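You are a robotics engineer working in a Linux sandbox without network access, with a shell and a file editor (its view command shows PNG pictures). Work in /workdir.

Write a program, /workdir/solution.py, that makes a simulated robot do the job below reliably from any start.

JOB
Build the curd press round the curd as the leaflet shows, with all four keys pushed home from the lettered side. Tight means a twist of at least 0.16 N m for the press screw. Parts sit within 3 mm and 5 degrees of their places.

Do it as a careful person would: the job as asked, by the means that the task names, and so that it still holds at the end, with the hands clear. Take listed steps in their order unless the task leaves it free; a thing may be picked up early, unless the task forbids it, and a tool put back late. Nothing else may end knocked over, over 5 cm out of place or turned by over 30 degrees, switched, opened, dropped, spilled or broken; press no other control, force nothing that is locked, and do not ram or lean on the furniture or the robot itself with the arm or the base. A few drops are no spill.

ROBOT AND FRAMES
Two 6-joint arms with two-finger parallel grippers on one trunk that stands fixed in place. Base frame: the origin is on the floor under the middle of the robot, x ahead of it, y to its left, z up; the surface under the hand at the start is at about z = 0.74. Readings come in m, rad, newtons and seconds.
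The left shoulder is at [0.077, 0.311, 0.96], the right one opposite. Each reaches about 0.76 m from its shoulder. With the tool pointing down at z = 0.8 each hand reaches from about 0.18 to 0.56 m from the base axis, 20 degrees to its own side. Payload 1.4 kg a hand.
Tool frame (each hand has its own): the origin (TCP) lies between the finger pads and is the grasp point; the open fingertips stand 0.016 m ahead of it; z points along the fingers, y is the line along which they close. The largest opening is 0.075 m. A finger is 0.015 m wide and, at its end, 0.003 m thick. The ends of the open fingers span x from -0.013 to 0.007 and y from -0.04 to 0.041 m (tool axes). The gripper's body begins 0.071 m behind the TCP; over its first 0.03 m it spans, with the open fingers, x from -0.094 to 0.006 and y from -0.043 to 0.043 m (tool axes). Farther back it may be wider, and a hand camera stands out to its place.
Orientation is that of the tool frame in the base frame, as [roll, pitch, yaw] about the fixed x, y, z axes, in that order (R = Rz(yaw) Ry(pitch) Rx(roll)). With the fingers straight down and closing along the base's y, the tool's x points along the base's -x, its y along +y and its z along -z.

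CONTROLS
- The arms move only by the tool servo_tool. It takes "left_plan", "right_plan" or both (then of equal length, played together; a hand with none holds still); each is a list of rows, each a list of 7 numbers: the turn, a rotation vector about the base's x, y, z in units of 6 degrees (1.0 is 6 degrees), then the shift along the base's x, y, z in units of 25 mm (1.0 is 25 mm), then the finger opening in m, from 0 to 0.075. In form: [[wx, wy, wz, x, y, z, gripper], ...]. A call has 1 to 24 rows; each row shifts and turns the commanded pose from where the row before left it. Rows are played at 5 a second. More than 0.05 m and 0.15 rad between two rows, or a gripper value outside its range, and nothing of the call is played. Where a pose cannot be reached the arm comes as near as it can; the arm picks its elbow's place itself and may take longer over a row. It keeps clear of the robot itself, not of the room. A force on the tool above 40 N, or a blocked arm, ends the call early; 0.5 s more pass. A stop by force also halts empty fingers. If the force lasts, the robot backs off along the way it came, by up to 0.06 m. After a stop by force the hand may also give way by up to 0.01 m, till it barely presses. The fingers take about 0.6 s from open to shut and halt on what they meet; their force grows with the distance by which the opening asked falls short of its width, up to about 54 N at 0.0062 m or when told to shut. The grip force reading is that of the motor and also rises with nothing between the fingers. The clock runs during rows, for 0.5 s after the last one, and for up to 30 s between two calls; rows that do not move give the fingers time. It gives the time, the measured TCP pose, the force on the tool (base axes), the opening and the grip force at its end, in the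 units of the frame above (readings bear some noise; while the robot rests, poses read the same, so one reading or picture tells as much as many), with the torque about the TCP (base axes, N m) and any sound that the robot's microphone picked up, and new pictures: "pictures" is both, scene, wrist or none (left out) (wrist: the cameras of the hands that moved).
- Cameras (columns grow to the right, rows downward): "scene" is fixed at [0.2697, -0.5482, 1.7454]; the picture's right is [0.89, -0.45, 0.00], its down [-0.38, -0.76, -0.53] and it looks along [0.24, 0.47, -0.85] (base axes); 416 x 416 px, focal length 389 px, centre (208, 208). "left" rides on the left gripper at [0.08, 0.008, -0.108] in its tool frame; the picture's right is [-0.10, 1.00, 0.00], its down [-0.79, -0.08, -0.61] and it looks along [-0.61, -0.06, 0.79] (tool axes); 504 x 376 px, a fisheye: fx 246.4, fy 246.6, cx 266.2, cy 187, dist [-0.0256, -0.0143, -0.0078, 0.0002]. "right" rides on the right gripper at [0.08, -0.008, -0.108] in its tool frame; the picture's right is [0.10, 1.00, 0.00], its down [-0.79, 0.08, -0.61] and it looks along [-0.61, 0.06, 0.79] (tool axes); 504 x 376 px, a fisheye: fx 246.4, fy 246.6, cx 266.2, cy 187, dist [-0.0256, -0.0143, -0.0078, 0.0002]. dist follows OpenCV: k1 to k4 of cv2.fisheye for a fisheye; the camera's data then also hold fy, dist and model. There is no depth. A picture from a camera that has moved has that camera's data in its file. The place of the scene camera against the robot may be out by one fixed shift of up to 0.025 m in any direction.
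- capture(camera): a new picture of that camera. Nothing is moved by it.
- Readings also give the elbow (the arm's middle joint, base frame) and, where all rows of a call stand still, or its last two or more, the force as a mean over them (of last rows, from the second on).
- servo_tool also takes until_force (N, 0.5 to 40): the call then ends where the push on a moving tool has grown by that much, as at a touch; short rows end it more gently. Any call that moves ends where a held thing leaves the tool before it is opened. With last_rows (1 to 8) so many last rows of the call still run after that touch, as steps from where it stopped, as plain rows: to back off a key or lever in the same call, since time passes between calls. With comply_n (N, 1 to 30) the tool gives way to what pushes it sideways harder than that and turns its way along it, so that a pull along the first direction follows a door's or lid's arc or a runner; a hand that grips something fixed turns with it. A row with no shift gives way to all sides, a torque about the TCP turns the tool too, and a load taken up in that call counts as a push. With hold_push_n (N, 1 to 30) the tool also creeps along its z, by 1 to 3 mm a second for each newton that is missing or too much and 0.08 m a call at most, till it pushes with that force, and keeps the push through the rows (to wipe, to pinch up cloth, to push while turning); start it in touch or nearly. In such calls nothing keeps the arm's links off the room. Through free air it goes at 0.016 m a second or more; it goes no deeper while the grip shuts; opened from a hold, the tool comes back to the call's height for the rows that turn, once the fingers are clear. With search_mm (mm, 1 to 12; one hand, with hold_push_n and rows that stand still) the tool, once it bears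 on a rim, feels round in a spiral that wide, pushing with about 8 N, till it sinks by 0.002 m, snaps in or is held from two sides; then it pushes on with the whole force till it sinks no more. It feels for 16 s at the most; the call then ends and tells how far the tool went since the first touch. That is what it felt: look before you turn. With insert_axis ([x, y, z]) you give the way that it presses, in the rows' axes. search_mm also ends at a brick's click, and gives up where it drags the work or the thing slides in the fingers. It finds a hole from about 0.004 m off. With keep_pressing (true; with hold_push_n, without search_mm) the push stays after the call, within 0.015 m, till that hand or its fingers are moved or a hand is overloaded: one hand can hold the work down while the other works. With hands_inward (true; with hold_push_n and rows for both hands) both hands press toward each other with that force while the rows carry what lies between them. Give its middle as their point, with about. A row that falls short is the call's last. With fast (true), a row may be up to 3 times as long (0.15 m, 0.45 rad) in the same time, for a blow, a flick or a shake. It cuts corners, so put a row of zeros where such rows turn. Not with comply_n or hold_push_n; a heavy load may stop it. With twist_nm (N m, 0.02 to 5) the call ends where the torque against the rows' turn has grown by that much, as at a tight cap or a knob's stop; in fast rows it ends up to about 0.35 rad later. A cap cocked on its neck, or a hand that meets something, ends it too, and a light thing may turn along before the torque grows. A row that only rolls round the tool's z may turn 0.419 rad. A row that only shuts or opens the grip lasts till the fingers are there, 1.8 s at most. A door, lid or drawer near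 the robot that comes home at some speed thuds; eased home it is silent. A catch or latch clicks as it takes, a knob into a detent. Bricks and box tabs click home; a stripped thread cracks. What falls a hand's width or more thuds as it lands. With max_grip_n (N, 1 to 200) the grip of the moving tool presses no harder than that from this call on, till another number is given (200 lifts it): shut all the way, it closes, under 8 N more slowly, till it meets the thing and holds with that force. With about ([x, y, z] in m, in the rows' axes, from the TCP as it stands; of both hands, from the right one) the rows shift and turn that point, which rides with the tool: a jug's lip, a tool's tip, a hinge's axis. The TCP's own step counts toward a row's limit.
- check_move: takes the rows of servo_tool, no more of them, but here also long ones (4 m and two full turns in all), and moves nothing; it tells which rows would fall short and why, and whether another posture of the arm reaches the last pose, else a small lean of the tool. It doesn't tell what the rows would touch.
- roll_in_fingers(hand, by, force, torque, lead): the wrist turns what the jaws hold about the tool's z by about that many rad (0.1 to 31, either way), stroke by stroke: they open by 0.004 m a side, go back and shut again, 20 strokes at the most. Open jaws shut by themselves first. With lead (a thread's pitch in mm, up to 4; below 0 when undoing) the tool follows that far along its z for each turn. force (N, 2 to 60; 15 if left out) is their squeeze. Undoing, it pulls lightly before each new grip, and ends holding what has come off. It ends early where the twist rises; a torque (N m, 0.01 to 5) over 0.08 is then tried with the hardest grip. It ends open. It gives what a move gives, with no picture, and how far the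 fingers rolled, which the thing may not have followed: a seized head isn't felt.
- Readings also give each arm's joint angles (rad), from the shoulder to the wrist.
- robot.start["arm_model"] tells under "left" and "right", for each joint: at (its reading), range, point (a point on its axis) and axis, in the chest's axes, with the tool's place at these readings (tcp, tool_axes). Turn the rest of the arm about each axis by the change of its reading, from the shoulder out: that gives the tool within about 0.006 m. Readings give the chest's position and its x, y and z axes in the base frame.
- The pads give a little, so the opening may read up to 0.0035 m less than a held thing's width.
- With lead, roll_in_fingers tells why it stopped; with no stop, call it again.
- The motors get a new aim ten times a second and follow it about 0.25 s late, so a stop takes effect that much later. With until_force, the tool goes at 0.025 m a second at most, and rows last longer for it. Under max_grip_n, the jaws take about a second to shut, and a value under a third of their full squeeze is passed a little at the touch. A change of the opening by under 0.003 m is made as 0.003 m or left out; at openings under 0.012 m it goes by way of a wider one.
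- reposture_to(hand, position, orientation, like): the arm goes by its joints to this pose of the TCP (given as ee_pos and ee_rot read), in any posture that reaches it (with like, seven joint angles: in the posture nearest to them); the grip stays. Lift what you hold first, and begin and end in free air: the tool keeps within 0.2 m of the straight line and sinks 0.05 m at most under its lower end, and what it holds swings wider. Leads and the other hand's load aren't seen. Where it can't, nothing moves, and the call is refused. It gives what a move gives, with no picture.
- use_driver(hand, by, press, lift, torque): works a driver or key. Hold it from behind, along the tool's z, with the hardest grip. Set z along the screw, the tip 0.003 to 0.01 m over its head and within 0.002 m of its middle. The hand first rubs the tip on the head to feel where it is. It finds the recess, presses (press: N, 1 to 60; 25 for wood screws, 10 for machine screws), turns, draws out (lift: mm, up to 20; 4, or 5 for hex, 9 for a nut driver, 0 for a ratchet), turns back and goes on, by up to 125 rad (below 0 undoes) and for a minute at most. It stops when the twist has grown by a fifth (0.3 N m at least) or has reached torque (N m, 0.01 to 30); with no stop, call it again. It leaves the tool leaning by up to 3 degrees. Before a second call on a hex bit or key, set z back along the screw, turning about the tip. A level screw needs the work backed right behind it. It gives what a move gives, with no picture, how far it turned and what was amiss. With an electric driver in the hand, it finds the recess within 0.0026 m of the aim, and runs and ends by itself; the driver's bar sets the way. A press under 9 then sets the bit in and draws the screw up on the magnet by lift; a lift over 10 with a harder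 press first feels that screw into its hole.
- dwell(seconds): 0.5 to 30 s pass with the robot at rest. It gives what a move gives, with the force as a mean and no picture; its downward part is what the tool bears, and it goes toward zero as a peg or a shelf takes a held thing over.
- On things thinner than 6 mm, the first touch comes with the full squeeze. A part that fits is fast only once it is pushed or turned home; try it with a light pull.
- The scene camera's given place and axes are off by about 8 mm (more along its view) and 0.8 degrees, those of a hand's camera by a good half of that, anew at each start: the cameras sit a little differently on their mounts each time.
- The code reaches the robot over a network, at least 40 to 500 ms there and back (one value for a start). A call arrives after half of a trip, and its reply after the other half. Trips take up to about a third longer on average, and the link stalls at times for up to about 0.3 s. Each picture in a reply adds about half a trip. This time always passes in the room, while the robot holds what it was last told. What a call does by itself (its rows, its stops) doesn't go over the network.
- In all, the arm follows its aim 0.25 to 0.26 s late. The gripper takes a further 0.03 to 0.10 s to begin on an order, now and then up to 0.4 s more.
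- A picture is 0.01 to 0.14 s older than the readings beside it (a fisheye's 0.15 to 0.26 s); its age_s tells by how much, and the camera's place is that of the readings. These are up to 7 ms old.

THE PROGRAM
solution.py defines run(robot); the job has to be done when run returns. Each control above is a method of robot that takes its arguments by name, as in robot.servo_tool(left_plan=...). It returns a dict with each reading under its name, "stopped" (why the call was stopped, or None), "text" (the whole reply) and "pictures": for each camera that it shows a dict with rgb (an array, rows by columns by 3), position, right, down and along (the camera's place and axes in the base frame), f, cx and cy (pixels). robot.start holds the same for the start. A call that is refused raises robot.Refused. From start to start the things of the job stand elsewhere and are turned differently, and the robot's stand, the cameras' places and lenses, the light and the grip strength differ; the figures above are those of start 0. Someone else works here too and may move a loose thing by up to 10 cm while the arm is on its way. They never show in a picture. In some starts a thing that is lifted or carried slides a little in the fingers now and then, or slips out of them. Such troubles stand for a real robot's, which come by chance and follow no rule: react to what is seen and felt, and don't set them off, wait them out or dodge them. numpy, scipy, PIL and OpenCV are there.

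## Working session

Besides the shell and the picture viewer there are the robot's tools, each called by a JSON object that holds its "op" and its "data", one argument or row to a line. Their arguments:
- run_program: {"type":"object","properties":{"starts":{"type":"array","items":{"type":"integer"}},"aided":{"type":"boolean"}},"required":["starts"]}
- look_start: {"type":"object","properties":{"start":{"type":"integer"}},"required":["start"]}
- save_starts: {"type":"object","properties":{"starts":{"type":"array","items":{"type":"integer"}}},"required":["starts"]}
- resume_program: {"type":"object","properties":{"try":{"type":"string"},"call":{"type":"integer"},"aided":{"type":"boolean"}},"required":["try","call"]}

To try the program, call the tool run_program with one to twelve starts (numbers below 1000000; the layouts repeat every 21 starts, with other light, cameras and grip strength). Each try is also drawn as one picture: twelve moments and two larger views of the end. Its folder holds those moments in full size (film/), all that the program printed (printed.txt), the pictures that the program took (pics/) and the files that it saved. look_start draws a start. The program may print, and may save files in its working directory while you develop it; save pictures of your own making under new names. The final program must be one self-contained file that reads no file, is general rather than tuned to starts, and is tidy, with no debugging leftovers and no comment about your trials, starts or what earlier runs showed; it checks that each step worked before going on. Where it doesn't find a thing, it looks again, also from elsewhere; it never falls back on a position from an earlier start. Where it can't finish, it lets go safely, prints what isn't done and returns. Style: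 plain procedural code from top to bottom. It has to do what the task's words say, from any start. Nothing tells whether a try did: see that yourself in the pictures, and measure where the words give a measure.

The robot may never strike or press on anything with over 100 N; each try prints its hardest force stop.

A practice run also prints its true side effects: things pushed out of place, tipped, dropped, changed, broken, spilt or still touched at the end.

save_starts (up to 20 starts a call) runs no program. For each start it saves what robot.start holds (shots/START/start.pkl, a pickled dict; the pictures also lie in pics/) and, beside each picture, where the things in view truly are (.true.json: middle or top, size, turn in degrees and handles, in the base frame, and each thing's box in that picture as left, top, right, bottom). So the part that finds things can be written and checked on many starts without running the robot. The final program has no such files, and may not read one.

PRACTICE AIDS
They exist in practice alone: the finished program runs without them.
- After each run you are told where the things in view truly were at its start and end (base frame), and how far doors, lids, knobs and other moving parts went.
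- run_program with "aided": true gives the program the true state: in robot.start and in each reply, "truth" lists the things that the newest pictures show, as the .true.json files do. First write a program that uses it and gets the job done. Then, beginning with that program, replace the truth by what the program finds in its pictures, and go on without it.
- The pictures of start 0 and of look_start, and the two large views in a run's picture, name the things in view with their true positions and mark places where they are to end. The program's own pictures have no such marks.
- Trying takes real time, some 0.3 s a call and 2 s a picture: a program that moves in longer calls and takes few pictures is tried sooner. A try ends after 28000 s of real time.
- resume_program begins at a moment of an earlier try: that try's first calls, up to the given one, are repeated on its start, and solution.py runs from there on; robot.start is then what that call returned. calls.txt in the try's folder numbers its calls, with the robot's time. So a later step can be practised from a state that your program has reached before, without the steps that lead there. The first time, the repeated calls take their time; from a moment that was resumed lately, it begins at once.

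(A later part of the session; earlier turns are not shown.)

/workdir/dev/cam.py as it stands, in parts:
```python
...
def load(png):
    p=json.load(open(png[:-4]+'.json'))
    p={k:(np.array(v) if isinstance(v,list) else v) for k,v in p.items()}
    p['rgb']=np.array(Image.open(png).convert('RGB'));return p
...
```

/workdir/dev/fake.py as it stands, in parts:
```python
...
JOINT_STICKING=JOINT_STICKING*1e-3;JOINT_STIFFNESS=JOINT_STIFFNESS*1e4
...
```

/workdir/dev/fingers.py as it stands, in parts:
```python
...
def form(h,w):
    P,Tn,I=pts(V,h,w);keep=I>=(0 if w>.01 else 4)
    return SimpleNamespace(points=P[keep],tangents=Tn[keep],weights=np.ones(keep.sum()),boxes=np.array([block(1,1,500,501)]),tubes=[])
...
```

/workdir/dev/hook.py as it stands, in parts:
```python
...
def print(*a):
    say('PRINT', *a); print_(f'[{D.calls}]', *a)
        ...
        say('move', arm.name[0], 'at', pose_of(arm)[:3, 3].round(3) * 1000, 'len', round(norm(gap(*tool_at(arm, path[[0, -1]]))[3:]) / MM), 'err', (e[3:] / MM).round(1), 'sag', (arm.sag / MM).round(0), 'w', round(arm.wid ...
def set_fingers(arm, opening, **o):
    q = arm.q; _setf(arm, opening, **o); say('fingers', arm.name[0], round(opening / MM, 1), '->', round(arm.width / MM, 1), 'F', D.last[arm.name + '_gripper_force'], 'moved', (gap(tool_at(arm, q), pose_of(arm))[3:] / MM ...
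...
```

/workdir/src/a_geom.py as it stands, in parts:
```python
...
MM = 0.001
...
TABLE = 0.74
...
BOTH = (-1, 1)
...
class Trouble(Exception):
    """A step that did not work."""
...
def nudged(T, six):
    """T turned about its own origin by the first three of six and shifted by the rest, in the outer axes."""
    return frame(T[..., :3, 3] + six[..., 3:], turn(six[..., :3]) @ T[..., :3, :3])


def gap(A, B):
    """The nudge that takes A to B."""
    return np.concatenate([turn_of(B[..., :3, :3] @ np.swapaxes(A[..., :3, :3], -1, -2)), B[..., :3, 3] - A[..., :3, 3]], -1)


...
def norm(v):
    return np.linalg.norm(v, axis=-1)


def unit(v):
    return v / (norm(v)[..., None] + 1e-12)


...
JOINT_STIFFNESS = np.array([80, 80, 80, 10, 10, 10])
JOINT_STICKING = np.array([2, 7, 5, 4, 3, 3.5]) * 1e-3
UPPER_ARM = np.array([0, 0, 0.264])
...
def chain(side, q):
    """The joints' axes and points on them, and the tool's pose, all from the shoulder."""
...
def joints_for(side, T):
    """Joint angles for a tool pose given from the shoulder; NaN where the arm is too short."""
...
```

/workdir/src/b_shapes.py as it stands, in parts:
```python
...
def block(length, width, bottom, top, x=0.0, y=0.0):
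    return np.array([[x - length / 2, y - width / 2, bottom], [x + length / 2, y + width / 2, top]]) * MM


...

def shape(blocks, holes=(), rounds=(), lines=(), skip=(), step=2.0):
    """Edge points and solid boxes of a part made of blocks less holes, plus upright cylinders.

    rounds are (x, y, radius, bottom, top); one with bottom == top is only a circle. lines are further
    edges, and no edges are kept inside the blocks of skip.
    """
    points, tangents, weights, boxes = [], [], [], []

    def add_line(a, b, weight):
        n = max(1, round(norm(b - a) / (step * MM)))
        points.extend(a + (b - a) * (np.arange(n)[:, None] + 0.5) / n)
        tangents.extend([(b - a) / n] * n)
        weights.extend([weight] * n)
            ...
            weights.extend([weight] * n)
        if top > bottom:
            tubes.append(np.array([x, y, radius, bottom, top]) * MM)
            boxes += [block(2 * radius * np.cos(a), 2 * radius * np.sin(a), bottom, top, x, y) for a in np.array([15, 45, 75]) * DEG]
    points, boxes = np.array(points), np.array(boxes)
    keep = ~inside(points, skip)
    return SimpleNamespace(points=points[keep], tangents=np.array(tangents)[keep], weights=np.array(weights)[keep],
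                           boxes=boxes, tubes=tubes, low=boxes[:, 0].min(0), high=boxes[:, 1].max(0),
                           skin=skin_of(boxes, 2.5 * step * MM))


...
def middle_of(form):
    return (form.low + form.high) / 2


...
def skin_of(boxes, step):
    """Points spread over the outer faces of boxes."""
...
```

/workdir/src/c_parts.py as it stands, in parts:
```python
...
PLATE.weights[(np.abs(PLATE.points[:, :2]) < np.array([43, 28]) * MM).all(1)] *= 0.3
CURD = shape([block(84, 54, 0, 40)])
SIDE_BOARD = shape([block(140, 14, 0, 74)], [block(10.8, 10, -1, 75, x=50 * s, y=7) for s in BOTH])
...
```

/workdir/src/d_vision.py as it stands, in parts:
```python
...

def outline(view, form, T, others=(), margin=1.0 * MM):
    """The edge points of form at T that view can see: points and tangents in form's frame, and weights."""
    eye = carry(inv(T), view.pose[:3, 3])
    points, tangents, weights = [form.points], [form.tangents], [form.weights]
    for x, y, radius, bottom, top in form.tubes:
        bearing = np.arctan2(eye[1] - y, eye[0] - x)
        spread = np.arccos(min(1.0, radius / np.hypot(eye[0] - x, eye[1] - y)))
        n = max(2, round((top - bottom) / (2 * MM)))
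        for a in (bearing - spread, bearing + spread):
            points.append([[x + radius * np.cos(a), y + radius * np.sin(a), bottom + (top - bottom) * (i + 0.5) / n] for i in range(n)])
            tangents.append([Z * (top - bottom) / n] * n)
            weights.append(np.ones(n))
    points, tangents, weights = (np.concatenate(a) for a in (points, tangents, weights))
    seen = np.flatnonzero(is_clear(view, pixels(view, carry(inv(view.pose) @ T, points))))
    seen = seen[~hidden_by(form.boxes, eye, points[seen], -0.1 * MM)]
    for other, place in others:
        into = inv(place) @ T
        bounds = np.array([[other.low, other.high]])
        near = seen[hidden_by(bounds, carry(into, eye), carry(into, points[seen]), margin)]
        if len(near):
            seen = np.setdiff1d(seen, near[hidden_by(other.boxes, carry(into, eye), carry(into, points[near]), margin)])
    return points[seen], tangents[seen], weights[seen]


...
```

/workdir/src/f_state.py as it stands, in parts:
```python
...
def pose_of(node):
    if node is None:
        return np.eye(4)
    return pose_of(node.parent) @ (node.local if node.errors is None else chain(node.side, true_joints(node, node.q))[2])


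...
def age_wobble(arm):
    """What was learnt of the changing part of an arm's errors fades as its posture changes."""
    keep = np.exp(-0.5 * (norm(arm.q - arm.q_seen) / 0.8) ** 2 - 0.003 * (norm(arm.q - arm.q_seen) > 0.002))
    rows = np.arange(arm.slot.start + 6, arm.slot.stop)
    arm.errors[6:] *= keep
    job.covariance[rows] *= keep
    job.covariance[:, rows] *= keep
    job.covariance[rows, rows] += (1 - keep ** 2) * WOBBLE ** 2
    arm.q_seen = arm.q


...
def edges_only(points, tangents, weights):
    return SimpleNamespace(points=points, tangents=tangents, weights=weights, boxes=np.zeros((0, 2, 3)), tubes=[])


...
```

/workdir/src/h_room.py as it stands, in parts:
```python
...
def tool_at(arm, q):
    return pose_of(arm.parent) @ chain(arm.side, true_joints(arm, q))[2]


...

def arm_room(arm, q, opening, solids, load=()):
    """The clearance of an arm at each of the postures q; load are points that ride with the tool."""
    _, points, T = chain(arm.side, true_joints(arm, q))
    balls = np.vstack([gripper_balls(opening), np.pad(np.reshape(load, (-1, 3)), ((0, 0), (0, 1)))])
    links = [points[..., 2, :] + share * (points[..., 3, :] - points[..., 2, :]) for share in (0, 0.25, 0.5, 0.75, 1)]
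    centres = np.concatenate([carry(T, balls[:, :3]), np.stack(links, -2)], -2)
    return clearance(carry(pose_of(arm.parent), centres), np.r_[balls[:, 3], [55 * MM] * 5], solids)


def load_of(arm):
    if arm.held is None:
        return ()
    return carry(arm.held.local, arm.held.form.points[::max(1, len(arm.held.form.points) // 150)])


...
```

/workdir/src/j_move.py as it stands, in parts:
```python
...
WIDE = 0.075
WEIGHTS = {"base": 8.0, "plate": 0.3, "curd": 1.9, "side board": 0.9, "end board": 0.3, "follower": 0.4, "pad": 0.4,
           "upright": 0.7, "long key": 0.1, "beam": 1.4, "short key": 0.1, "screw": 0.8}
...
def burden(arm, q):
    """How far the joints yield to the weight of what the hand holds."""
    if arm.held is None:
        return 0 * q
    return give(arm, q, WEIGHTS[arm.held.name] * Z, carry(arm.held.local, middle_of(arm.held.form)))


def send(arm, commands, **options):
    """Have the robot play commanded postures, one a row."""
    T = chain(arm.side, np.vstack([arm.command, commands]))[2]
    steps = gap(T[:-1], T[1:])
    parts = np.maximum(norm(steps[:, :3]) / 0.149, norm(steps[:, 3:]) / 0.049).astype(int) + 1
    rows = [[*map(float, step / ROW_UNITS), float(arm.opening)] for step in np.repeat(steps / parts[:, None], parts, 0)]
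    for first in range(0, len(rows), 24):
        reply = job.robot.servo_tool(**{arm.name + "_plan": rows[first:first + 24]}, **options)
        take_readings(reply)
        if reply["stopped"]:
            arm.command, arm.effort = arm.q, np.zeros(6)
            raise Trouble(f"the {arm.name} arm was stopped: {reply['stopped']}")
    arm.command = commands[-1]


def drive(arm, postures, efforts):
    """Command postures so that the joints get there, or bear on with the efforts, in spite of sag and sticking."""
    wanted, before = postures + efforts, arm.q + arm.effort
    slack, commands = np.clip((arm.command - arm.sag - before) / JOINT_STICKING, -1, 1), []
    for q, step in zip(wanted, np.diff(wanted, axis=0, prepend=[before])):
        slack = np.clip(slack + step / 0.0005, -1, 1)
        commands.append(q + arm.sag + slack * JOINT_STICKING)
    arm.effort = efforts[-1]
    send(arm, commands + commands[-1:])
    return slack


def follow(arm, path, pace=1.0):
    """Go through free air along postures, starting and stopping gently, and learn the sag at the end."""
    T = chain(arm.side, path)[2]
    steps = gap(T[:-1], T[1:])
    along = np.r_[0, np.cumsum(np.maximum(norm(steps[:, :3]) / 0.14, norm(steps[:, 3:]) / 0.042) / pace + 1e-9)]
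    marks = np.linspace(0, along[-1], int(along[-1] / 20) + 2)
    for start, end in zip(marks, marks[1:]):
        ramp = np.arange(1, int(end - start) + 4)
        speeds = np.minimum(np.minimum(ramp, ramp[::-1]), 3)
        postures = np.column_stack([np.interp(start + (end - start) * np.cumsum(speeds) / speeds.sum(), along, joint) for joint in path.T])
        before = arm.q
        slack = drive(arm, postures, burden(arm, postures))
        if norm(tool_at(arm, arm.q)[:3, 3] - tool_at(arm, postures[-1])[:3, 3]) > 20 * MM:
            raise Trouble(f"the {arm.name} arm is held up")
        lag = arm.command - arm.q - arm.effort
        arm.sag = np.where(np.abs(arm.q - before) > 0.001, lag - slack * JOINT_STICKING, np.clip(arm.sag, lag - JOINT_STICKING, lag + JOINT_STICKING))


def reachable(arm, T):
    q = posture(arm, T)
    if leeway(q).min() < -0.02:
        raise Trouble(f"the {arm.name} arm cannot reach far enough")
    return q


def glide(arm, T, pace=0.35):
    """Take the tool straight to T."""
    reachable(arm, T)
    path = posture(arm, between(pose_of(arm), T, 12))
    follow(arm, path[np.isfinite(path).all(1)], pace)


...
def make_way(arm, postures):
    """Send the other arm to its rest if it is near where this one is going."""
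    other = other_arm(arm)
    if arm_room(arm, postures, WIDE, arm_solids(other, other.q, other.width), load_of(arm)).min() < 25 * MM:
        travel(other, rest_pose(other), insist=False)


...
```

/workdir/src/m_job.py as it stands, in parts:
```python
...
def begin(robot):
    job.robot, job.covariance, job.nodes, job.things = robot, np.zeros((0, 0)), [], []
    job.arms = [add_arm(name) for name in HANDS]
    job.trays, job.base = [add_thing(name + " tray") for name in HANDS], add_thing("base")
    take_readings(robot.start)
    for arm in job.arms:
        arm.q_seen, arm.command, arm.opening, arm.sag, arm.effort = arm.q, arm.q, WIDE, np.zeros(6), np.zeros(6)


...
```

```bash
cd /workdir; sed -n 141,215p runs/010_start1/log.txt | cut -c1-170; grep -n "curd" runs/010_start2/log.txt | grep -v look | cut -c1-150 | head -20; grep -A3 fingers runs/010_start2/log.txt | grep fingers | cut -c1-120
```

```text
  99  189.0 fingers l 0.0 -> 49.0 F 3.1 moved [-0.9 -1.  -1.9]
 100  190.2 fingers l 63.0 -> 63.0 F 0.1 moved [-0.1  0.4  0.1]
 101  192.2 move l at [339. 385. 822.] len 45 err [ 2.  -0.2  0.3] sag [ 5.  3. -1.  0.  5.  5.] w 63.0
 101  192.2 PRINT Trying again: the fingers missed the curd
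 102  194.6 move l at [360. 331. 990.] len 178 err [-0.2  1.2 -0.3] sag [ 6. -3.  4. -5.  0.  5.] w 75.0
 103  194.6 look l left t 0.73/625/2 d0.6,0.2 | right  0.76/139/9 d3.5,0.3 | base 0.81/933/8 d1.3,0.2
 103  194.6 find curd True 0.59 [343. 389. 766.]
 103  194.6 plan curd left -0.0 direct pt [ 0.  0. 20.] lean 6 skew 0 seat [417.52   2.05 793.49]
 104  200.1 move r at [ 290. -451. 1000.] len 1 err [ 0.1 -1.   0.1] sag [ 2. -2.  1.  0.  1. -2.] w 75.0
 105  202.5 move l at [336. 385. 822.] len 179 err [-1.1 -1.6  0.7] sag [ 3.  3. -1. -7.  2.  3.] w 62.1
 106  202.5 look l curd 0.66/483/20 d2.2,2.9
 107  205.1 move l at [340. 388. 793.] len 28 err [-0.6  0.  -0.8] sag [  3.  -2.   2. -11.   1.   3.] w 62.1
 108  205.1 look l curd 0.66/535/19 d1.4,1.4
 109  207.6 move l at [342. 389. 776.] len 18 err [-0.4  0.4  0.7] sag [ 2.  4. -3. -7. -4.  1.] w 62.1
 110  209.3 fingers l 0.0 -> 46.9 F 6.7 moved [-0.9 -1.2 -1.9]
 111  210.4 fingers l 63.0 -> 62.6 F 0.1 moved [-0.3  0.3 -0.3]
 112  212.5 move l at [340. 387. 822.] len 47 err [2.7 0.6 0.6] sag [ 5.  3.  2. -3.  3.  5.] w 62.6
 112  212.5 PRINT Trying again: the fingers missed the curd
 113  214.9 move l at [359. 330. 990.] len 179 err [-1.   0.1 -0.3] sag [ 4.  8. -5.  0.  0. -0.] w 74.6
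 114  214.9 look l left t 0.73/626/1 d0.0,0.1 | right  0.75/137/6 d2.7,0.2 | base 0.80/951/3 d0.7,0.1
 114  214.9 find curd True 0.58 [343. 390. 767.]
 114  214.9 plan curd left -0.0 direct pt [ 0.  0. 20.] lean 6 skew 0 seat [417.42   1.82 793.69]
 115  220.3 move r at [ 290. -450. 1000.] len 1 err [ 0.1  0.3 -0. ] sag [ 1.  0. -1.  2.  1. -1.] w 75.0
 116  222.6 move l at [337. 387. 820.] len 180 err [-0.  -0.2 -1.2] sag [ 5.  0. -1. -3.  4.  9.] w 61.6
 117  222.6 look l curd 0.66/489/20 d2.3,2.8
 118  225.4 move l at [339. 388. 794.] len 26 err [-1.4 -0.6  0.4] sag [  2.   1.  -0. -10.  -0.   4.] w 61.6
 119  225.4 look l curd 0.60/538/14 d1.4,1.0
 120  227.9 move l at [342. 389. 775.] len 19 err [-0.1  0.1 -1. ] sag [ 5. -1. -2. -6.  3.  3.] w 61.6
 121  229.2 fingers l 0.0 -> 50.2 F 1.5 moved [ 0.1 -0.1 -0.5]
 122  230.9 move l at [344. 389. 799.] len 25 err [ 1.7 -0.1  0.2] sag [ 1.  1. -3.  2. -2.  2.] w 48.0
 123  230.9 look l curd 0.60/471/17 d2.1,1.6
 123  230.9    in hand [ 0.5  1.4 29.4] [-0.9 -0.7 -0.8]
 123  230.9 plan curd left -0.0 direct pt [-1.28 -1.12 19.37] lean 9 skew 0 seat [417.44   1.86 793.69]
 123  230.9 CHECKPOINT put
 124  236.2 move l at [415.   2. 843.] len 397 err [ 0.2  0.8 -0.2] sag [ 5.  1. -5.  2.  6.  5.] w 48.0
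 125  239.8 move r at [ 411. -129.  817.] len 389 err [-1.5 -0.7 -2.3] sag [ 2. -4. -4.  2.  1.  0.] w 75.0
 126  239.8 look l base 0.92/947/2 d0.6,0.2 | plate 0.80/119/1 d0.3,0.1 | curd 0.51/483/14 d0.9,0.7
 126  239.8    in hand [ 1.   1.5 28.7] [-0.5 -0.2 -0.7]
 127  239.8 look r base 0.78/1102/3 d0.8,0.2 | plate 0.51/300/3 d0.5,0.1 | curd! 0.33/359/63 d0.0,0.0
 128  243.6 move l at [415.   0. 832.] len 8 err [-0.3 -1.   1.1] sag [ 2.  3. -5.  3.  6.  6.] w 48.0
 129  243.6 look l base 0.89/959/2 d0.7,0.1 | plate 0.64/120/0 d0.2,0.0 | curd 0.58/483/19 d1.2,0.5
 129  243.6    in hand [ 1.   1.8 27.6] [-0.5 -0.7 -0.6]
 130  243.6 look r base 0.78/1070/1 d0.0,0.1 | plate 0.46/250/2 d0.3,0.1 | curd! 0.40/353/123 d0.0,0.0
 131  247.0 move l at [415.   3. 830.] len 2 err [-0.3  1.8  0.2] sag [  5.   8. -13.   4.   4.  -1.] w 48.0
 132  247.0 look l base 0.88/966/35 d1.5,0.2 | plate 0.52/120/4 d0.3,0.1 | curd 0.57/489/18 d1.1,0.7
 132  247.0    in hand [ 0.9  1.9 26.6] [-0.5 -1.4 -0.5]
 133  247.0 look r base 0.77/1063/1 d0.0,0.0 | plate 0.49/249/0 d0.1,0.0 | curd! 0.34/355/84 d0.0,0.0
 134  250.9 move l at [415.  -0. 829.] len 2 err [-0.8 -0.8 -0.5] sag [  1.  10. -19.   9.  -0.   2.] w 48.0
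 135  250.9 look l base 0.89/960/1 d0.2,0.1 | plate 0.57/119/1 d0.1,0.0 | curd! 0.58/497/58 d0.0,0.0
 135  250.9    in hand [ 0.9  1.9 26.6] [-0.5 -1.4 -0.5]
 136  250.9 look r base 0.78/1064/0 d0.0,0.0 | plate 0.48/235/1 d0.1,0.1 | curd! 0.40/350/104 d0.0,0.0
 137  255.2 bear 1 foot [-0.5 -1.   8.6] rot [ 0.2 -0.2 -0.3] -> foot [-1.6  0.1 -3.7] rot [0.2 0.5 0.2] F [-0.  0. -0.] read [-1.3  0.9  0.2]
 138  256.9 bear 1 foot [-1.6  0.1 -3.7] rot [0.2 0.5 0.2] -> foot [ 0.1 -0.9 -3.3] rot [ 0.1  0.3 -0.1] F [-0.   0.  -0.5] read [ 1.3 -0.1 -1. ]
 139  258.4 bear 1 foot [ 0.1 -0.9 -3.3] rot [ 0.1  0.3 -0.1] -> foot [ 0.1 -1.  -3.6] rot [ 0.1  0.4 -0.2] F [0. 0. 0.] read [ 0.5 -1.4  0.9]
 140  258.4 look l base 0.89/1031/2 d0.2,0.1 | plate 0.89/128/1 d0.1,0.1 | curd 0.48/358/11 d2.0,3.4
 140  258.4    in hand [ 0.4  1.9 28.6] [-0.7 -4.8 -0.7]
 141  258.4 look r base 0.78/1066/0 d0.0,0.0 | plate 0.61/55/4 d0.3,0.0 | curd! 0.40/220/61 d0.0,0.0
 141  258.4 fits True foot [ 0.7 -1.  -5.4] rot [ 0.2 -3.  -0. ]
 142  261.7 fingers l 59.0 -> 59.0 F 0.0 moved [-0.1  0.  -0.2]
 143  263.8 move l at [413.   0. 860.] len 45 err [-0.2 -0.6 -1.3] sag [ -1.   9. -23.  14.  -0.   2.] w 59.0
 144  263.8 look l base 0.83/1120/4 d1.1,0.1 | plate 0.87/100/1 d0.2,0.1 | curd 0.68/422/9 d2.4,1.4
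 145  263.8 look r base 0.77/1060/1 d0.1,0.0 | plate! 0.70/18/0 d0.0,0.0 | curd! 0.69/343/126 d0.0,0.0
 145  263.8 fits False foot [-1.  -2.9 -5.2] rot [ 0.4 -1.6 -0.4]
 145  263.8 PRINT Trying again: the curd has not stayed in its place
 145  263.8 plan curd left -0.0 direct pt [ 0.  0. 20.] lean 7 skew 0 seat [417.48   1.93 793.74]
 146  268.9 move l at [409.   1. 863.] len 6 err [ 1.   0.4 -0.1] sag [ 5. -1. -5.  1. 10.  3.] w 63.0
 147  268.9 look l curd 0.74/412/1 d0.7,0.1
 148  271.2 move l at [411.   0. 837.] len 26 err [-1.   0.1  0.7] sag [  4.   6. -15.   6.  10.   3.] w 63.0
 149  271.2 look l curd 0.68/460/3 d0.4,0.3
 150  273.5 move l at [414.  -1. 818.] len 19 err [ 0.3 -0.6 -0.3] sag [ 3. -1. -3. -2.  9.  3.] w 63.0
 151  275.2 fingers l 0.0 -> 48.2 F 4.0 moved [-0.3  1.  -1.7]
 152  276.3 fingers l 63.0 -> 63.2 F 0.1 moved [0.1 0.1 0.2]
 153  278.4 move l at [409.  -0. 864.] len 47 err [ 1.1 -1.   0.6] sag [ 1. -5.  7. -5.  6.  6.] w 63.2
 153  278.4 PRINT Trying again: the fingers missed the curd
 154  282.3 move l at [288. 450. 999.] len 485 err [-1.7  0.2 -0.9] sag [ 2. -1. -1. -2.  1.  7.] w 63.2
9:  12   14.6 find curd True 0.68 [364. 374. 764.]
110:  77  151.1 ===== 3 curd
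112:  77  151.1 plan curd left -0.01 direct pt [ 0.  0. 20.] lean 17 skew 0 seat [415.04 -19.47 792.95]
123:  87  171.4 PRINT Trying again: the fingers missed the curd
126:  89  173.7 find curd True 0.68 [363. 375. 767.]
127:  89  173.7 plan curd left -0.0 direct pt [ 0.  0. 20.] lean 8 skew 0 seat [415.56 -19.36 793.15]
138:  99  190.7 PRINT Trying again: the fingers missed the curd
141: 101  193.0 find curd True 0.68 [363. 375. 766.]
142: 101  193.0 plan curd left -0.0 direct pt [ 0.  0. 20.] lean 8 skew 0 seat [415.71 -19.26 793.32]
153: 111  209.6 PRINT Trying again: the fingers missed the curd
156: 113  211.9 find curd True 0.68 [363. 375. 766.]
157: 113  211.9 plan curd left -0.0 direct pt [ 0.  0. 20.] lean 7 skew 0 seat [415.74 -19.18 793.48]
168: 123  230.2 PRINT Trying again: the fingers missed the curd
171: 125  232.5 find curd True 0.68 [363. 375. 767.]
172: 125  232.5 plan curd left -0.0 direct pt [ 0.  0. 20.] lean 7 skew 0 seat [415.77 -19.14 793.57]
183: 134  248.0 plan curd left -0.0 direct pt [-1.08 -0.83 21.08] lean 9 skew 0 seat [415.76 -19.12 793.57]
210: 153  279.5 PRINT Trying again: the curd did not go home
211: 153  279.5 plan curd left -0.0 direct pt [ 2.02 -3.03 14.48] lean 6 skew 0 seat [415.81 -18.92 793.61]
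234: 169  299.6 PRINT Trying again: the curd has not stayed in its place
235: 169  299.6 plan curd right -0.0 direct pt [ 0.  0. 20.] lean 3 skew 0 seat [415.99 -18.65 793.66]
  32   79.1 fingers r 0.0 -> 60.1 F 53.7 moved [ 0.4 -1.4 -0.2]
  43   96.6 fingers r 71.1 -> 71.0 F 0.0 moved [1.2 2.1 0.6]
  53  115.1 fingers l 0.0 -> 56.1 F 54.5 moved [0.2 0.1 0.1]
  74  149.1 fingers l 67.1 -> 67.0 F 0.1 moved [0.1 0.1 2.5]
  85  168.3 fingers l 0.0 -> 47.7 F 6.2 moved [ 0.3 -0.2  1.6]
  86  169.3 fingers l 63.0 -> 62.6 F 0.2 moved [-0.4  0.6 -0.5]
  87  171.4 PRINT Trying again: the fingers missed the curd
  97  187.6 fingers l 0.0 -> 49.3 F 6.9 moved [-0.1 -0.1  0. ]
  98  188.7 fingers l 63.0 -> 62.9 F 0.1 moved [ 0.1 -0.  -0.1]
  99  190.7 PRINT Trying again: the fingers missed the curd
 109  206.7 fingers l 0.0 -> 46.8 F 7.2 moved [-0.1  0.   1.3]
 110  207.7 fingers l 63.0 -> 62.6 F 0.0 moved [-0.7 -0.5 -0.3]
 111  209.6 PRINT Trying again: the fingers missed the curd
 121  227.2 fingers l 0.0 -> 46.8 F 6.3 moved [-1.  -0.6  0. ]
 122  228.3 fingers l 63.0 -> 62.6 F 0.1 moved [-0.1  0.1  0.2]
 123  230.2 PRINT Trying again: the fingers missed the curd
 132  246.3 fingers l 0.0 -> 49.6 F 2.7 moved [-0.3  0.1 -0.9]
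 166  297.6 fingers l 57.2 -> 57.0 F 0.1 moved [-0.2 -0.3  0.2]
 177  317.7 fingers r 0.0 -> 49.0 F 3.1 moved [ 0.3 -0.1  1.1]
 178  318.8 fingers r 63.0 -> 62.9 F 0.1 moved [-1.4 -0.8 -3. ]
 179  320.8 PRINT Trying again: the fingers missed the curd
```

```bash
cd /workdir; python3 - <<'E'
import json,glob
for s in (0,1,2,3):
    d=json.load(open(glob.glob(f'shots/{s}/pics/*scene.true.json')[0]))
    L=d if isinstance(d,list) else d.get('things',d)
    for t in L:
        if 'curd' in str(t) or (s==0): print(s,str(t)[:200])
import cv2,numpy as np
ims=[cv2.imread(f'runs/010_start1/v/{n}.jpg') for n in ('0097l','0126l','0127r','0145r')]
cv2.imwrite('tmp/a.png',np.vstack([np.hstack([i[100:620,150:900] for i in ims[:2]]),np.hstack([i[100:620,150:900] for i in ims[2:]])]))
E
```

```text
0 {'name': 'press base', 'centre': [0.459, -0.004, 0.762], 'size': [0.27, 0.13, 0.045], 'yaw': -20.0, 'tilt': 0, 'foot_top_z': [0.74, 0.785], 'box': [159, 191, 232, 241]}
0 {'name': 'drain plate', 'centre': [0.423, 0.424, 0.755], 'size': [0.088, 0.057, 0.011], 'yaw': -87.0, 'tilt': 0, 'foot_top_z': [0.75, 0.761], 'box': [108, 114, 134, 139]}
0 {'name': 'curd block', 'centre': [0.325, 0.465, 0.77], 'size': [0.084, 0.054, 0.04], 'yaw': 42.0, 'tilt': 0, 'foot_top_z': [0.75, 0.79], 'box': [74, 111, 102, 138]}
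0 {'name': 'grooved board', 'centre': [0.546, 0.411, 0.787], 'size': [0.14, 0.014, 0.074], 'yaw': -87.0, 'tilt': 0, 'foot_top_z': [0.75, 0.824], 'box': [143, 89, 166, 131]}
0 {'name': 'end board', 'centre': [0.554, 0.256, 0.781], 'size': [0.07, 0.01, 0.062], 'yaw': -87.0, 'tilt': 0, 'foot_top_z': [0.75, 0.812], 'box': [169, 128, 182, 155]}
0 {'name': 'press upright', 'centre': [0.484, -0.261, 0.763], 'size': [0.026, 0.026, 0.178], 'yaw': 99.0, 'tilt': 90, 'foot_top_z': [0.75, 0.776], 'box': [216, 258, 248, 324]}
0 {'name': 'grooved board', 'centre': [0.491, 0.408, 0.787], 'size': [0.14, 0.014, 0.074], 'yaw': -87.0, 'tilt': 0, 'foot_top_z': [0.75, 0.824], 'box': [128, 94, 152, 137]}
0 {'name': 'end board', 'centre': [0.5, 0.253, 0.781], 'size': [0.07, 0.01, 0.062], 'yaw': -87.0, 'tilt': 0, 'foot_top_z': [0.75, 0.812], 'box': [153, 134, 162, 148]}
0 {'name': 'press upright', 'centre': [0.433, -0.254, 0.763], 'size': [0.026, 0.026, 0.178], 'yaw': 99.0, 'tilt': 90, 'foot_top_z': [0.75, 0.776], 'box': [198, 264, 229, 331]}
0 {'name': 'long key', 'centre': [0.368, -0.167, 0.758], 'size': [0.016, 0.016, 0.11], 'yaw': -97.0, 'tilt': 90, 'foot_top_z': [0.75, 0.766], 'box': [156, 271, 197, 289]}
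0 {'name': 'long key', 'centre': [0.362, -0.217, 0.758], 'size': [0.016, 0.016, 0.11], 'yaw': -97.0, 'tilt': 90, 'foot_top_z': [0.75, 0.766], 'box': [161, 288, 203, 307]}
0 {'name': 'short key', 'centre': [0.333, -0.263, 0.758], 'size': [0.016, 0.016, 0.064], 'yaw': -97.0, 'tilt': 90, 'foot_top_z': [0.75, 0.766], 'box': [166, 312, 192, 325]}
0 {'name': 'short key', 'centre': [0.327, -0.313, 0.758], 'size': [0.016, 0.016, 0.064], 'yaw': -97.0, 'tilt': 90, 'foot_top_z': [0.75, 0.766], 'box': [172, 331, 198, 345]}
0 {'name': 'press follower', 'centre': [0.406, 0.301, 0.765], 'size': [0.088, 0.059, 0.031], 'yaw': -87.0, 'tilt': 0, 'foot_top_z': [0.75, 0.781], 'box': [115, 140, 135, 152]}
0 {'name': 'thrust pad', 'centre': [0.352, 0.25, 0.759], 'size': [0.018, 0.018, 0.019], 'yaw': -32.0, 'tilt': 0, 'foot_top_z': [0.75, 0.769]}
0 {'name': 'press beam', 'centre': [0.552, -0.352, 0.761], 'size': [0.25, 0.04, 0.022], 'yaw': 68.0, 'tilt': 0, 'foot_top_z': [0.75, 0.772], 'box': [257, 262, 290, 363]}
1 {'name': 'curd block', 'centre': [0.345, 0.388, 0.77], 'size': [0.084, 0.054, 0.04], 'yaw': 3.0, 'tilt': 0, 'foot_top_z': [0.75, 0.79], 'box': [164, 302, 198, 333]}
2 {'name': 'curd block', 'centre': [0.366, 0.372, 0.77], 'size': [0.084, 0.054, 0.04], 'yaw': 23.0, 'tilt': 0, 'foot_top_z': [0.75, 0.79], 'box': [72, 293, 120, 334]}
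3 {'name': 'curd block', 'centre': [0.328, 0.397, 0.767], 'size': [0.084, 0.054, 0.04], 'yaw': -85.0, 'tilt': 15, 'foot_top_z': [0.74, 0.795], 'box': [165, 125, 178, 144]}
```

View /workdir/tmp/a.png

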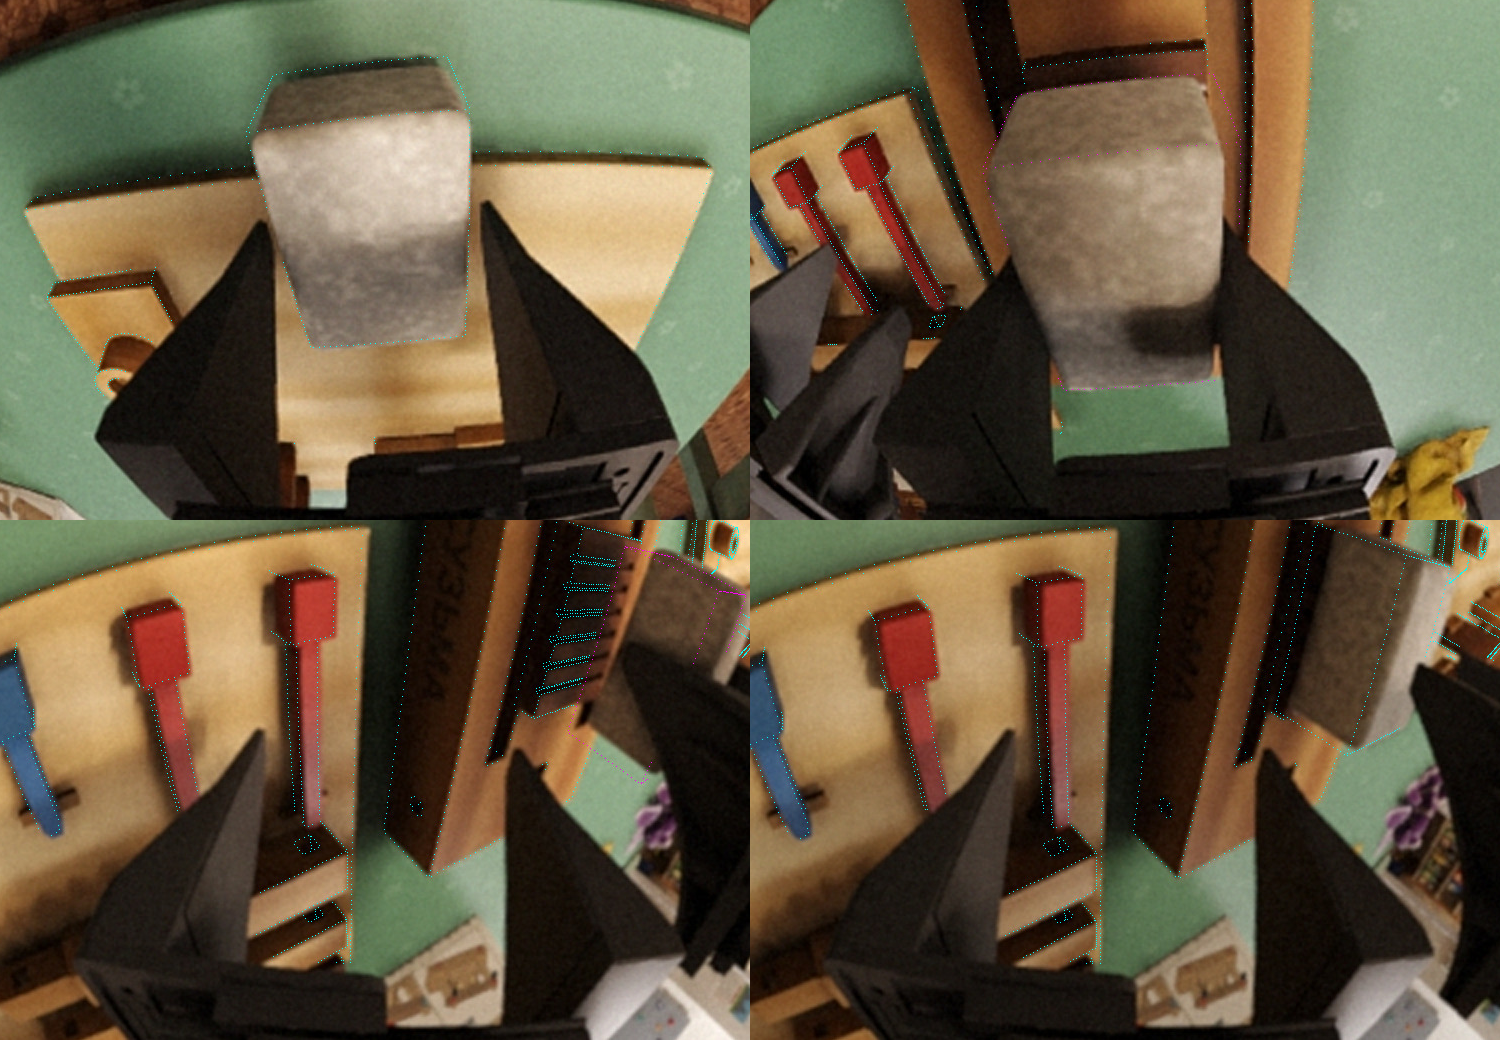

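```bash
cd /workdir; ls runs/010_start1 | head -30; tail -5 runs/010_start1/printed.txt; cat dev/fake.py
```

```text
calls.txt
ck_0014.pkl
ck_0023.pkl
ck_0034.pkl
ck_0043.pkl
ck_0057.pkl
ck_0070.pkl
ck_0092.pkl
ck_0123.pkl
film
film.png
log.txt
pics
printed.txt
solution.py
v
[199] Trying again: the curd is nowhere to be seen
[211] Trying again: the curd is nowhere to be seen
[223] Trying again: the curd is nowhere to be seen
[223] The press is not finished: the curd could not be put in its place
ba35 pl95 calls 225 t 482 real 1445
# kinematic stand-in for the robot: checks planning and control flow, no pictures
exec(open('/workdir/dev/study.py').read().split('H2=')[0])
class Fake:
    def __init__(s,start):
        s.start=start;s.T={h:read_pose(start,h) for h in HANDS};s.w={h:.075 for h in HANDS};s.t=0;s.calls=0;s.pics=0
    def servo_tool(s,left_plan=None,right_plan=None,**o):
        for h,p in zip(HANDS,(left_plan,right_plan)):
            for r in p or []:
                six=np.array(r[:6])*ROW_UNITS;assert norm(six[:3])<.15 and norm(six[3:])<.05
                s.T[h]=nudged(s.T[h],six);s.w[h]=r[6] if r[6]>0 else s.width;s.t+=.2
        s.t+=.8;s.calls+=1;r={'stopped':None}
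        for h in HANDS:
            r[h+'_ee_pos']=s.T[h][:3,3];r[h+'_ee_rot']=Rotation.from_matrix(s.T[h][:3,:3]).as_euler('xyz');r[h+'_gripper_width']=s.w[h]
            r[h+'_contact_force']=r[h+'_ft_torque']=[0,0,0];r[h+'_joint angles']=None
        return r
JOINT_STICKING=JOINT_STICKING*1e-3;JOINT_STIFFNESS=JOINT_STIFFNESS*1e4
LOG=[]
def look(arm,*things):
    job.robot.pics+=1;return [t for t in things if t.local is not None]
def keyhole_signs(v,b): return [(1,5)]
_take=take
def take(arm,thing,grasp):
    job.robot.width=grasp.width[0];_take(arm,thing,grasp)
_plan=plan_move
def plan_move(thing,seats,stops=()):
    t0=time.time();P=_plan(thing,seats,stops)
    if thing.parent not in job.arms: LOG.append(f"{thing.name[:2]}{P.arm.name[0].upper()}{abs(P.mark):.1f}"+('' if P.seat in seats else '>'))
    return P
_bv=best_view
def best_view(arm,points,slant,screens=()):
    c,T=_bv(arm,points,slant,screens)
    if len(screens): LOG.append(f'w{c:.1f}')
    return c,T
_install=install
def install(thing,seats,stops=()):
    only=os.environ.get('ONLY')
    if only and thing.name not in only.split(','):
        attach(thing,seats[0].on,seats[0].local,np.zeros((6,6)));thing.seat=seats[0];return
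    try: _install(thing,seats,stops)
    except Trouble:
        LOG.append('FAIL');attach(thing,seats[0].on,seats[0].local,np.zeros((6,6)));thing.seat=seats[0]
        for a in job.arms: a.held=None
def print(*a,**k):
    if str(a[0]).startswith('Trying'):
        m='['+a[0][14:]+']'
        if m not in LOG[-3:]: LOG.append(m)
    else: __builtins__.print(*a,**k)
def setup(s,flip=False):
    by=world(s);R=Fake(survey(s)[0]);job.robot=R;job.base=by['base'][0];job.trays.sort(key=lambda t:t.name)
    if flip: job.base.local=job.base.local@frame(R=rz(np.pi))
    for a in job.arms: a.q_seen,a.command,a.opening,a.sag,a.effort=a.q,a.q,WIDE,np.zeros(6),np.zeros(6)
    if 'pad' not in by: t=add_thing('pad',1);t.local=frame([.4,.25,.75])
    return R
if __name__=='__main__':
    for s in map(int,sys.argv[1:]):
        t0=time.time();LOG.clear();R=setup(s%100,s>=100)
        build()
        print(s,' '.join(LOG),f'| {R.t:.0f}s {R.calls}c {R.pics}p cpu{time.time()-t0:.0f}',flush=True)
```

```bash
cd /workdir; python3 - <<'E'
import re
def sub(f,a,b,n=1):
    s=open(f).read(); assert s.count(a)>=1,(f,a); open(f,'w').write(s.replace(a,b) if n==0 else s.replace(a,b,n))
sub('src/a_geom.py','np.array([2, 7, 5, 4, 3, 3.5]) * 1e-3','np.array([3, 6.5, 1.2, 1.5, 4, 3.3]) * 1e-3')
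# rounded curd
sub('src/b_shapes.py','skip=(), step=2.0):','skip=(), step=2.0, fillet=0.0):')
sub('src/b_shapes.py','edges, and no edges are kept inside the blocks of skip.','edges, and no edges are kept inside the blocks of skip. A single block may have its edges rounded by fillet.')
sub('src/b_shapes.py','skin=skin_of(boxes, 2.5 * step * MM))','skin=skin_of(boxes, 2.5 * step * MM), fillet=fillet * MM)')
sub('src/c_parts.py','CURD = shape([block(84, 54, 0, 40)])','CURD = shape([block(84, 54, 0, 40)], skip=[block(9, 9, z - 4.5, z + 4.5, 42 * a, 27 * b) for a in BOTH for b in BOTH for z in (0, 40)], fillet=4)')
sub('src/f_state.py','boxes=np.zeros((0, 2, 3)), tubes=[])','boxes=np.zeros((0, 2, 3)), tubes=[], fillet=0)')
sub('src/d_vision.py','''    return points[seen], tangents[seen], weights[seen]
''','''    return (rounded if form.fillet else lambda form, eye, *edges: edges)(form, eye, points[seen], tangents[seen], weights[seen])
''')
sub('src/d_vision.py','''    return (rounded if form.fillet else lambda form, eye, *edges: edges)(form, eye, points[seen], tangents[seen], weights[seen])
''','''    edges = points[seen], tangents[seen], weights[seen]
    return rounded(form, eye, *edges) if form.fillet else edges
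''')
sub('src/d_vision.py','def outline(view','''def rounded(form, eye, points, tangents, weights):
    """Where the edges of a block show to the eye if they are rounded off."""
    outward = np.sign(points - middle_of(form)) * (tangents == 0)
    core = points - form.fillet * outward
    rim = unit(np.cross(tangents, core - eye))
    rim *= np.sign((rim * outward).sum(1))[:, None]
    contour = (rim * outward >= -0.1).all(1)
    return core + form.fillet * np.where(contour[:, None], rim, unit(outward)), tangents, weights * np.where(contour, 1, 0.15)


def outline(view''')
sub('src/f_state.py','- 0.003 * (norm(arm.q - arm.q_seen) > 0.002))','- 0.008 * (norm(arm.q - arm.q_seen) > 0.002))')
sub('src/h_room.py','def arm_room(arm, q, opening, solids, load=()):','def arm_room(arm, q, opening, solids, load=(), floor=TABLE):')
sub('src/h_room.py','np.r_[balls[:, 3], [55 * MM] * 5], solids)','np.r_[balls[:, 3], [55 * MM] * 5], solids, floor=floor)')
sub('src/j_move.py','load_of(arm)).min() < 25 * MM:','load_of(arm), floor=0).min() < 25 * MM:')
sub('src/j_move.py','"base": 8.0','"base": 13.0')
s=open('src/j_move.py').read()
a=s.index('def drive(');b=s.index('def reachable(')
s=s[:a]+'''def drive(arm, postures, efforts):
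    """Command postures, the first being the present one, so that the joints get there with the efforts in spite of their sticking."""
    wanted, commands = postures + efforts, []
    arm.slack = np.clip((arm.command - wanted[0]) / JOINT_STICKING, -1, 1)
    for q, step in zip(wanted[1:], np.diff(wanted, axis=0)):
        arm.slack = np.clip(arm.slack + step / 0.0008, -1, 1)
        commands.append(q + arm.slack * JOINT_STICKING)
    send(arm, commands + commands[-1:])


def follow(arm, path, pace=1.0):
    """Go through free air along postures, starting and stopping gently; a part of the miss at the end is put down to the command."""
    T = chain(arm.side, path)[2]
    steps = gap(T[:-1], T[1:])
    along = np.r_[0, np.cumsum(np.maximum(norm(steps[:, :3]) / 0.14, norm(steps[:, 3:]) / 0.042) / pace + 1e-9)]
    marks = np.linspace(0, along[-1], int(along[-1] / 20) + 2)
    for start, end in zip(marks, marks[1:]):
        ramp = np.arange(1, int(end - start) + 3)
        speeds = np.minimum(np.minimum(ramp, ramp[::-1]), 3)
        ticks = start + (end - start) * np.cumsum(speeds) / speeds.sum()
        postures = np.vstack([arm.q, np.column_stack([np.interp(ticks, along, joint) for joint in path.T])])
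        drive(arm, postures, burden(arm, postures))
        miss = norm(tool_at(arm, arm.q)[:3, 3] - tool_at(arm, postures[-1])[:3, 3])
        if miss > 20 * MM:
            raise Trouble(f"the {arm.name} arm is held up")
        meant, reached, commanded = chain(arm.side, np.array([postures[-1], arm.q, arm.command]))[2]
        corrected = joints_for(arm.side, nudged(commanded, np.clip(miss / (6 * MM), 0.3, 0.8) * gap(meant, reached)))
        arm.command = corrected if np.isfinite(corrected).all() else arm.command


'''+s[b:]
s=s.replace('arm.command, arm.effort = arm.q, np.zeros(6)','arm.command, arm.slack = arm.q, np.zeros(6)')
s=s.replace('''def set_fingers(''','''def land(arm, T, within=1 * MM):
    """glide, and again while the tool has come to rest too far off."""
    for _ in range(4):
        glide(arm, T)
        if norm((pose_of(arm) - T)[:3, 3] * [1, 1, 0.6]) < within:
            return


def set_fingers(''')
open('src/j_move.py','w').write(s)
sub('src/m_job.py','arm.q_seen, arm.command, arm.opening, arm.sag, arm.effort = arm.q, arm.q, WIDE, np.zeros(6), np.zeros(6)','arm.q_seen, arm.command, arm.opening, arm.slack = arm.q, arm.q, WIDE, np.zeros(6)')
sub('dev/fake.py','a.q_seen,a.command,a.opening,a.sag,a.effort=a.q,a.q,WIDE,np.zeros(6),np.zeros(6)','a.q_seen,a.command,a.opening,a.slack=a.q,a.q,WIDE,np.zeros(6)')
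E
grep -n "sag" src/*.py dev/hook.py | cut -c1-140
```

```text
src/k_skills.py:92:    postures, efforts = [arm.q], [arm.command - arm.sag - arm.q]
dev/hook.py:70:    sag = arm.sag
dev/hook.py:74:        say('move', arm.name[0], 'at', pose_of(arm)[:3, 3].round(3) * 1000, 'len', round(norm(gap(*tool_at(arm, path[[0, -1]]
```

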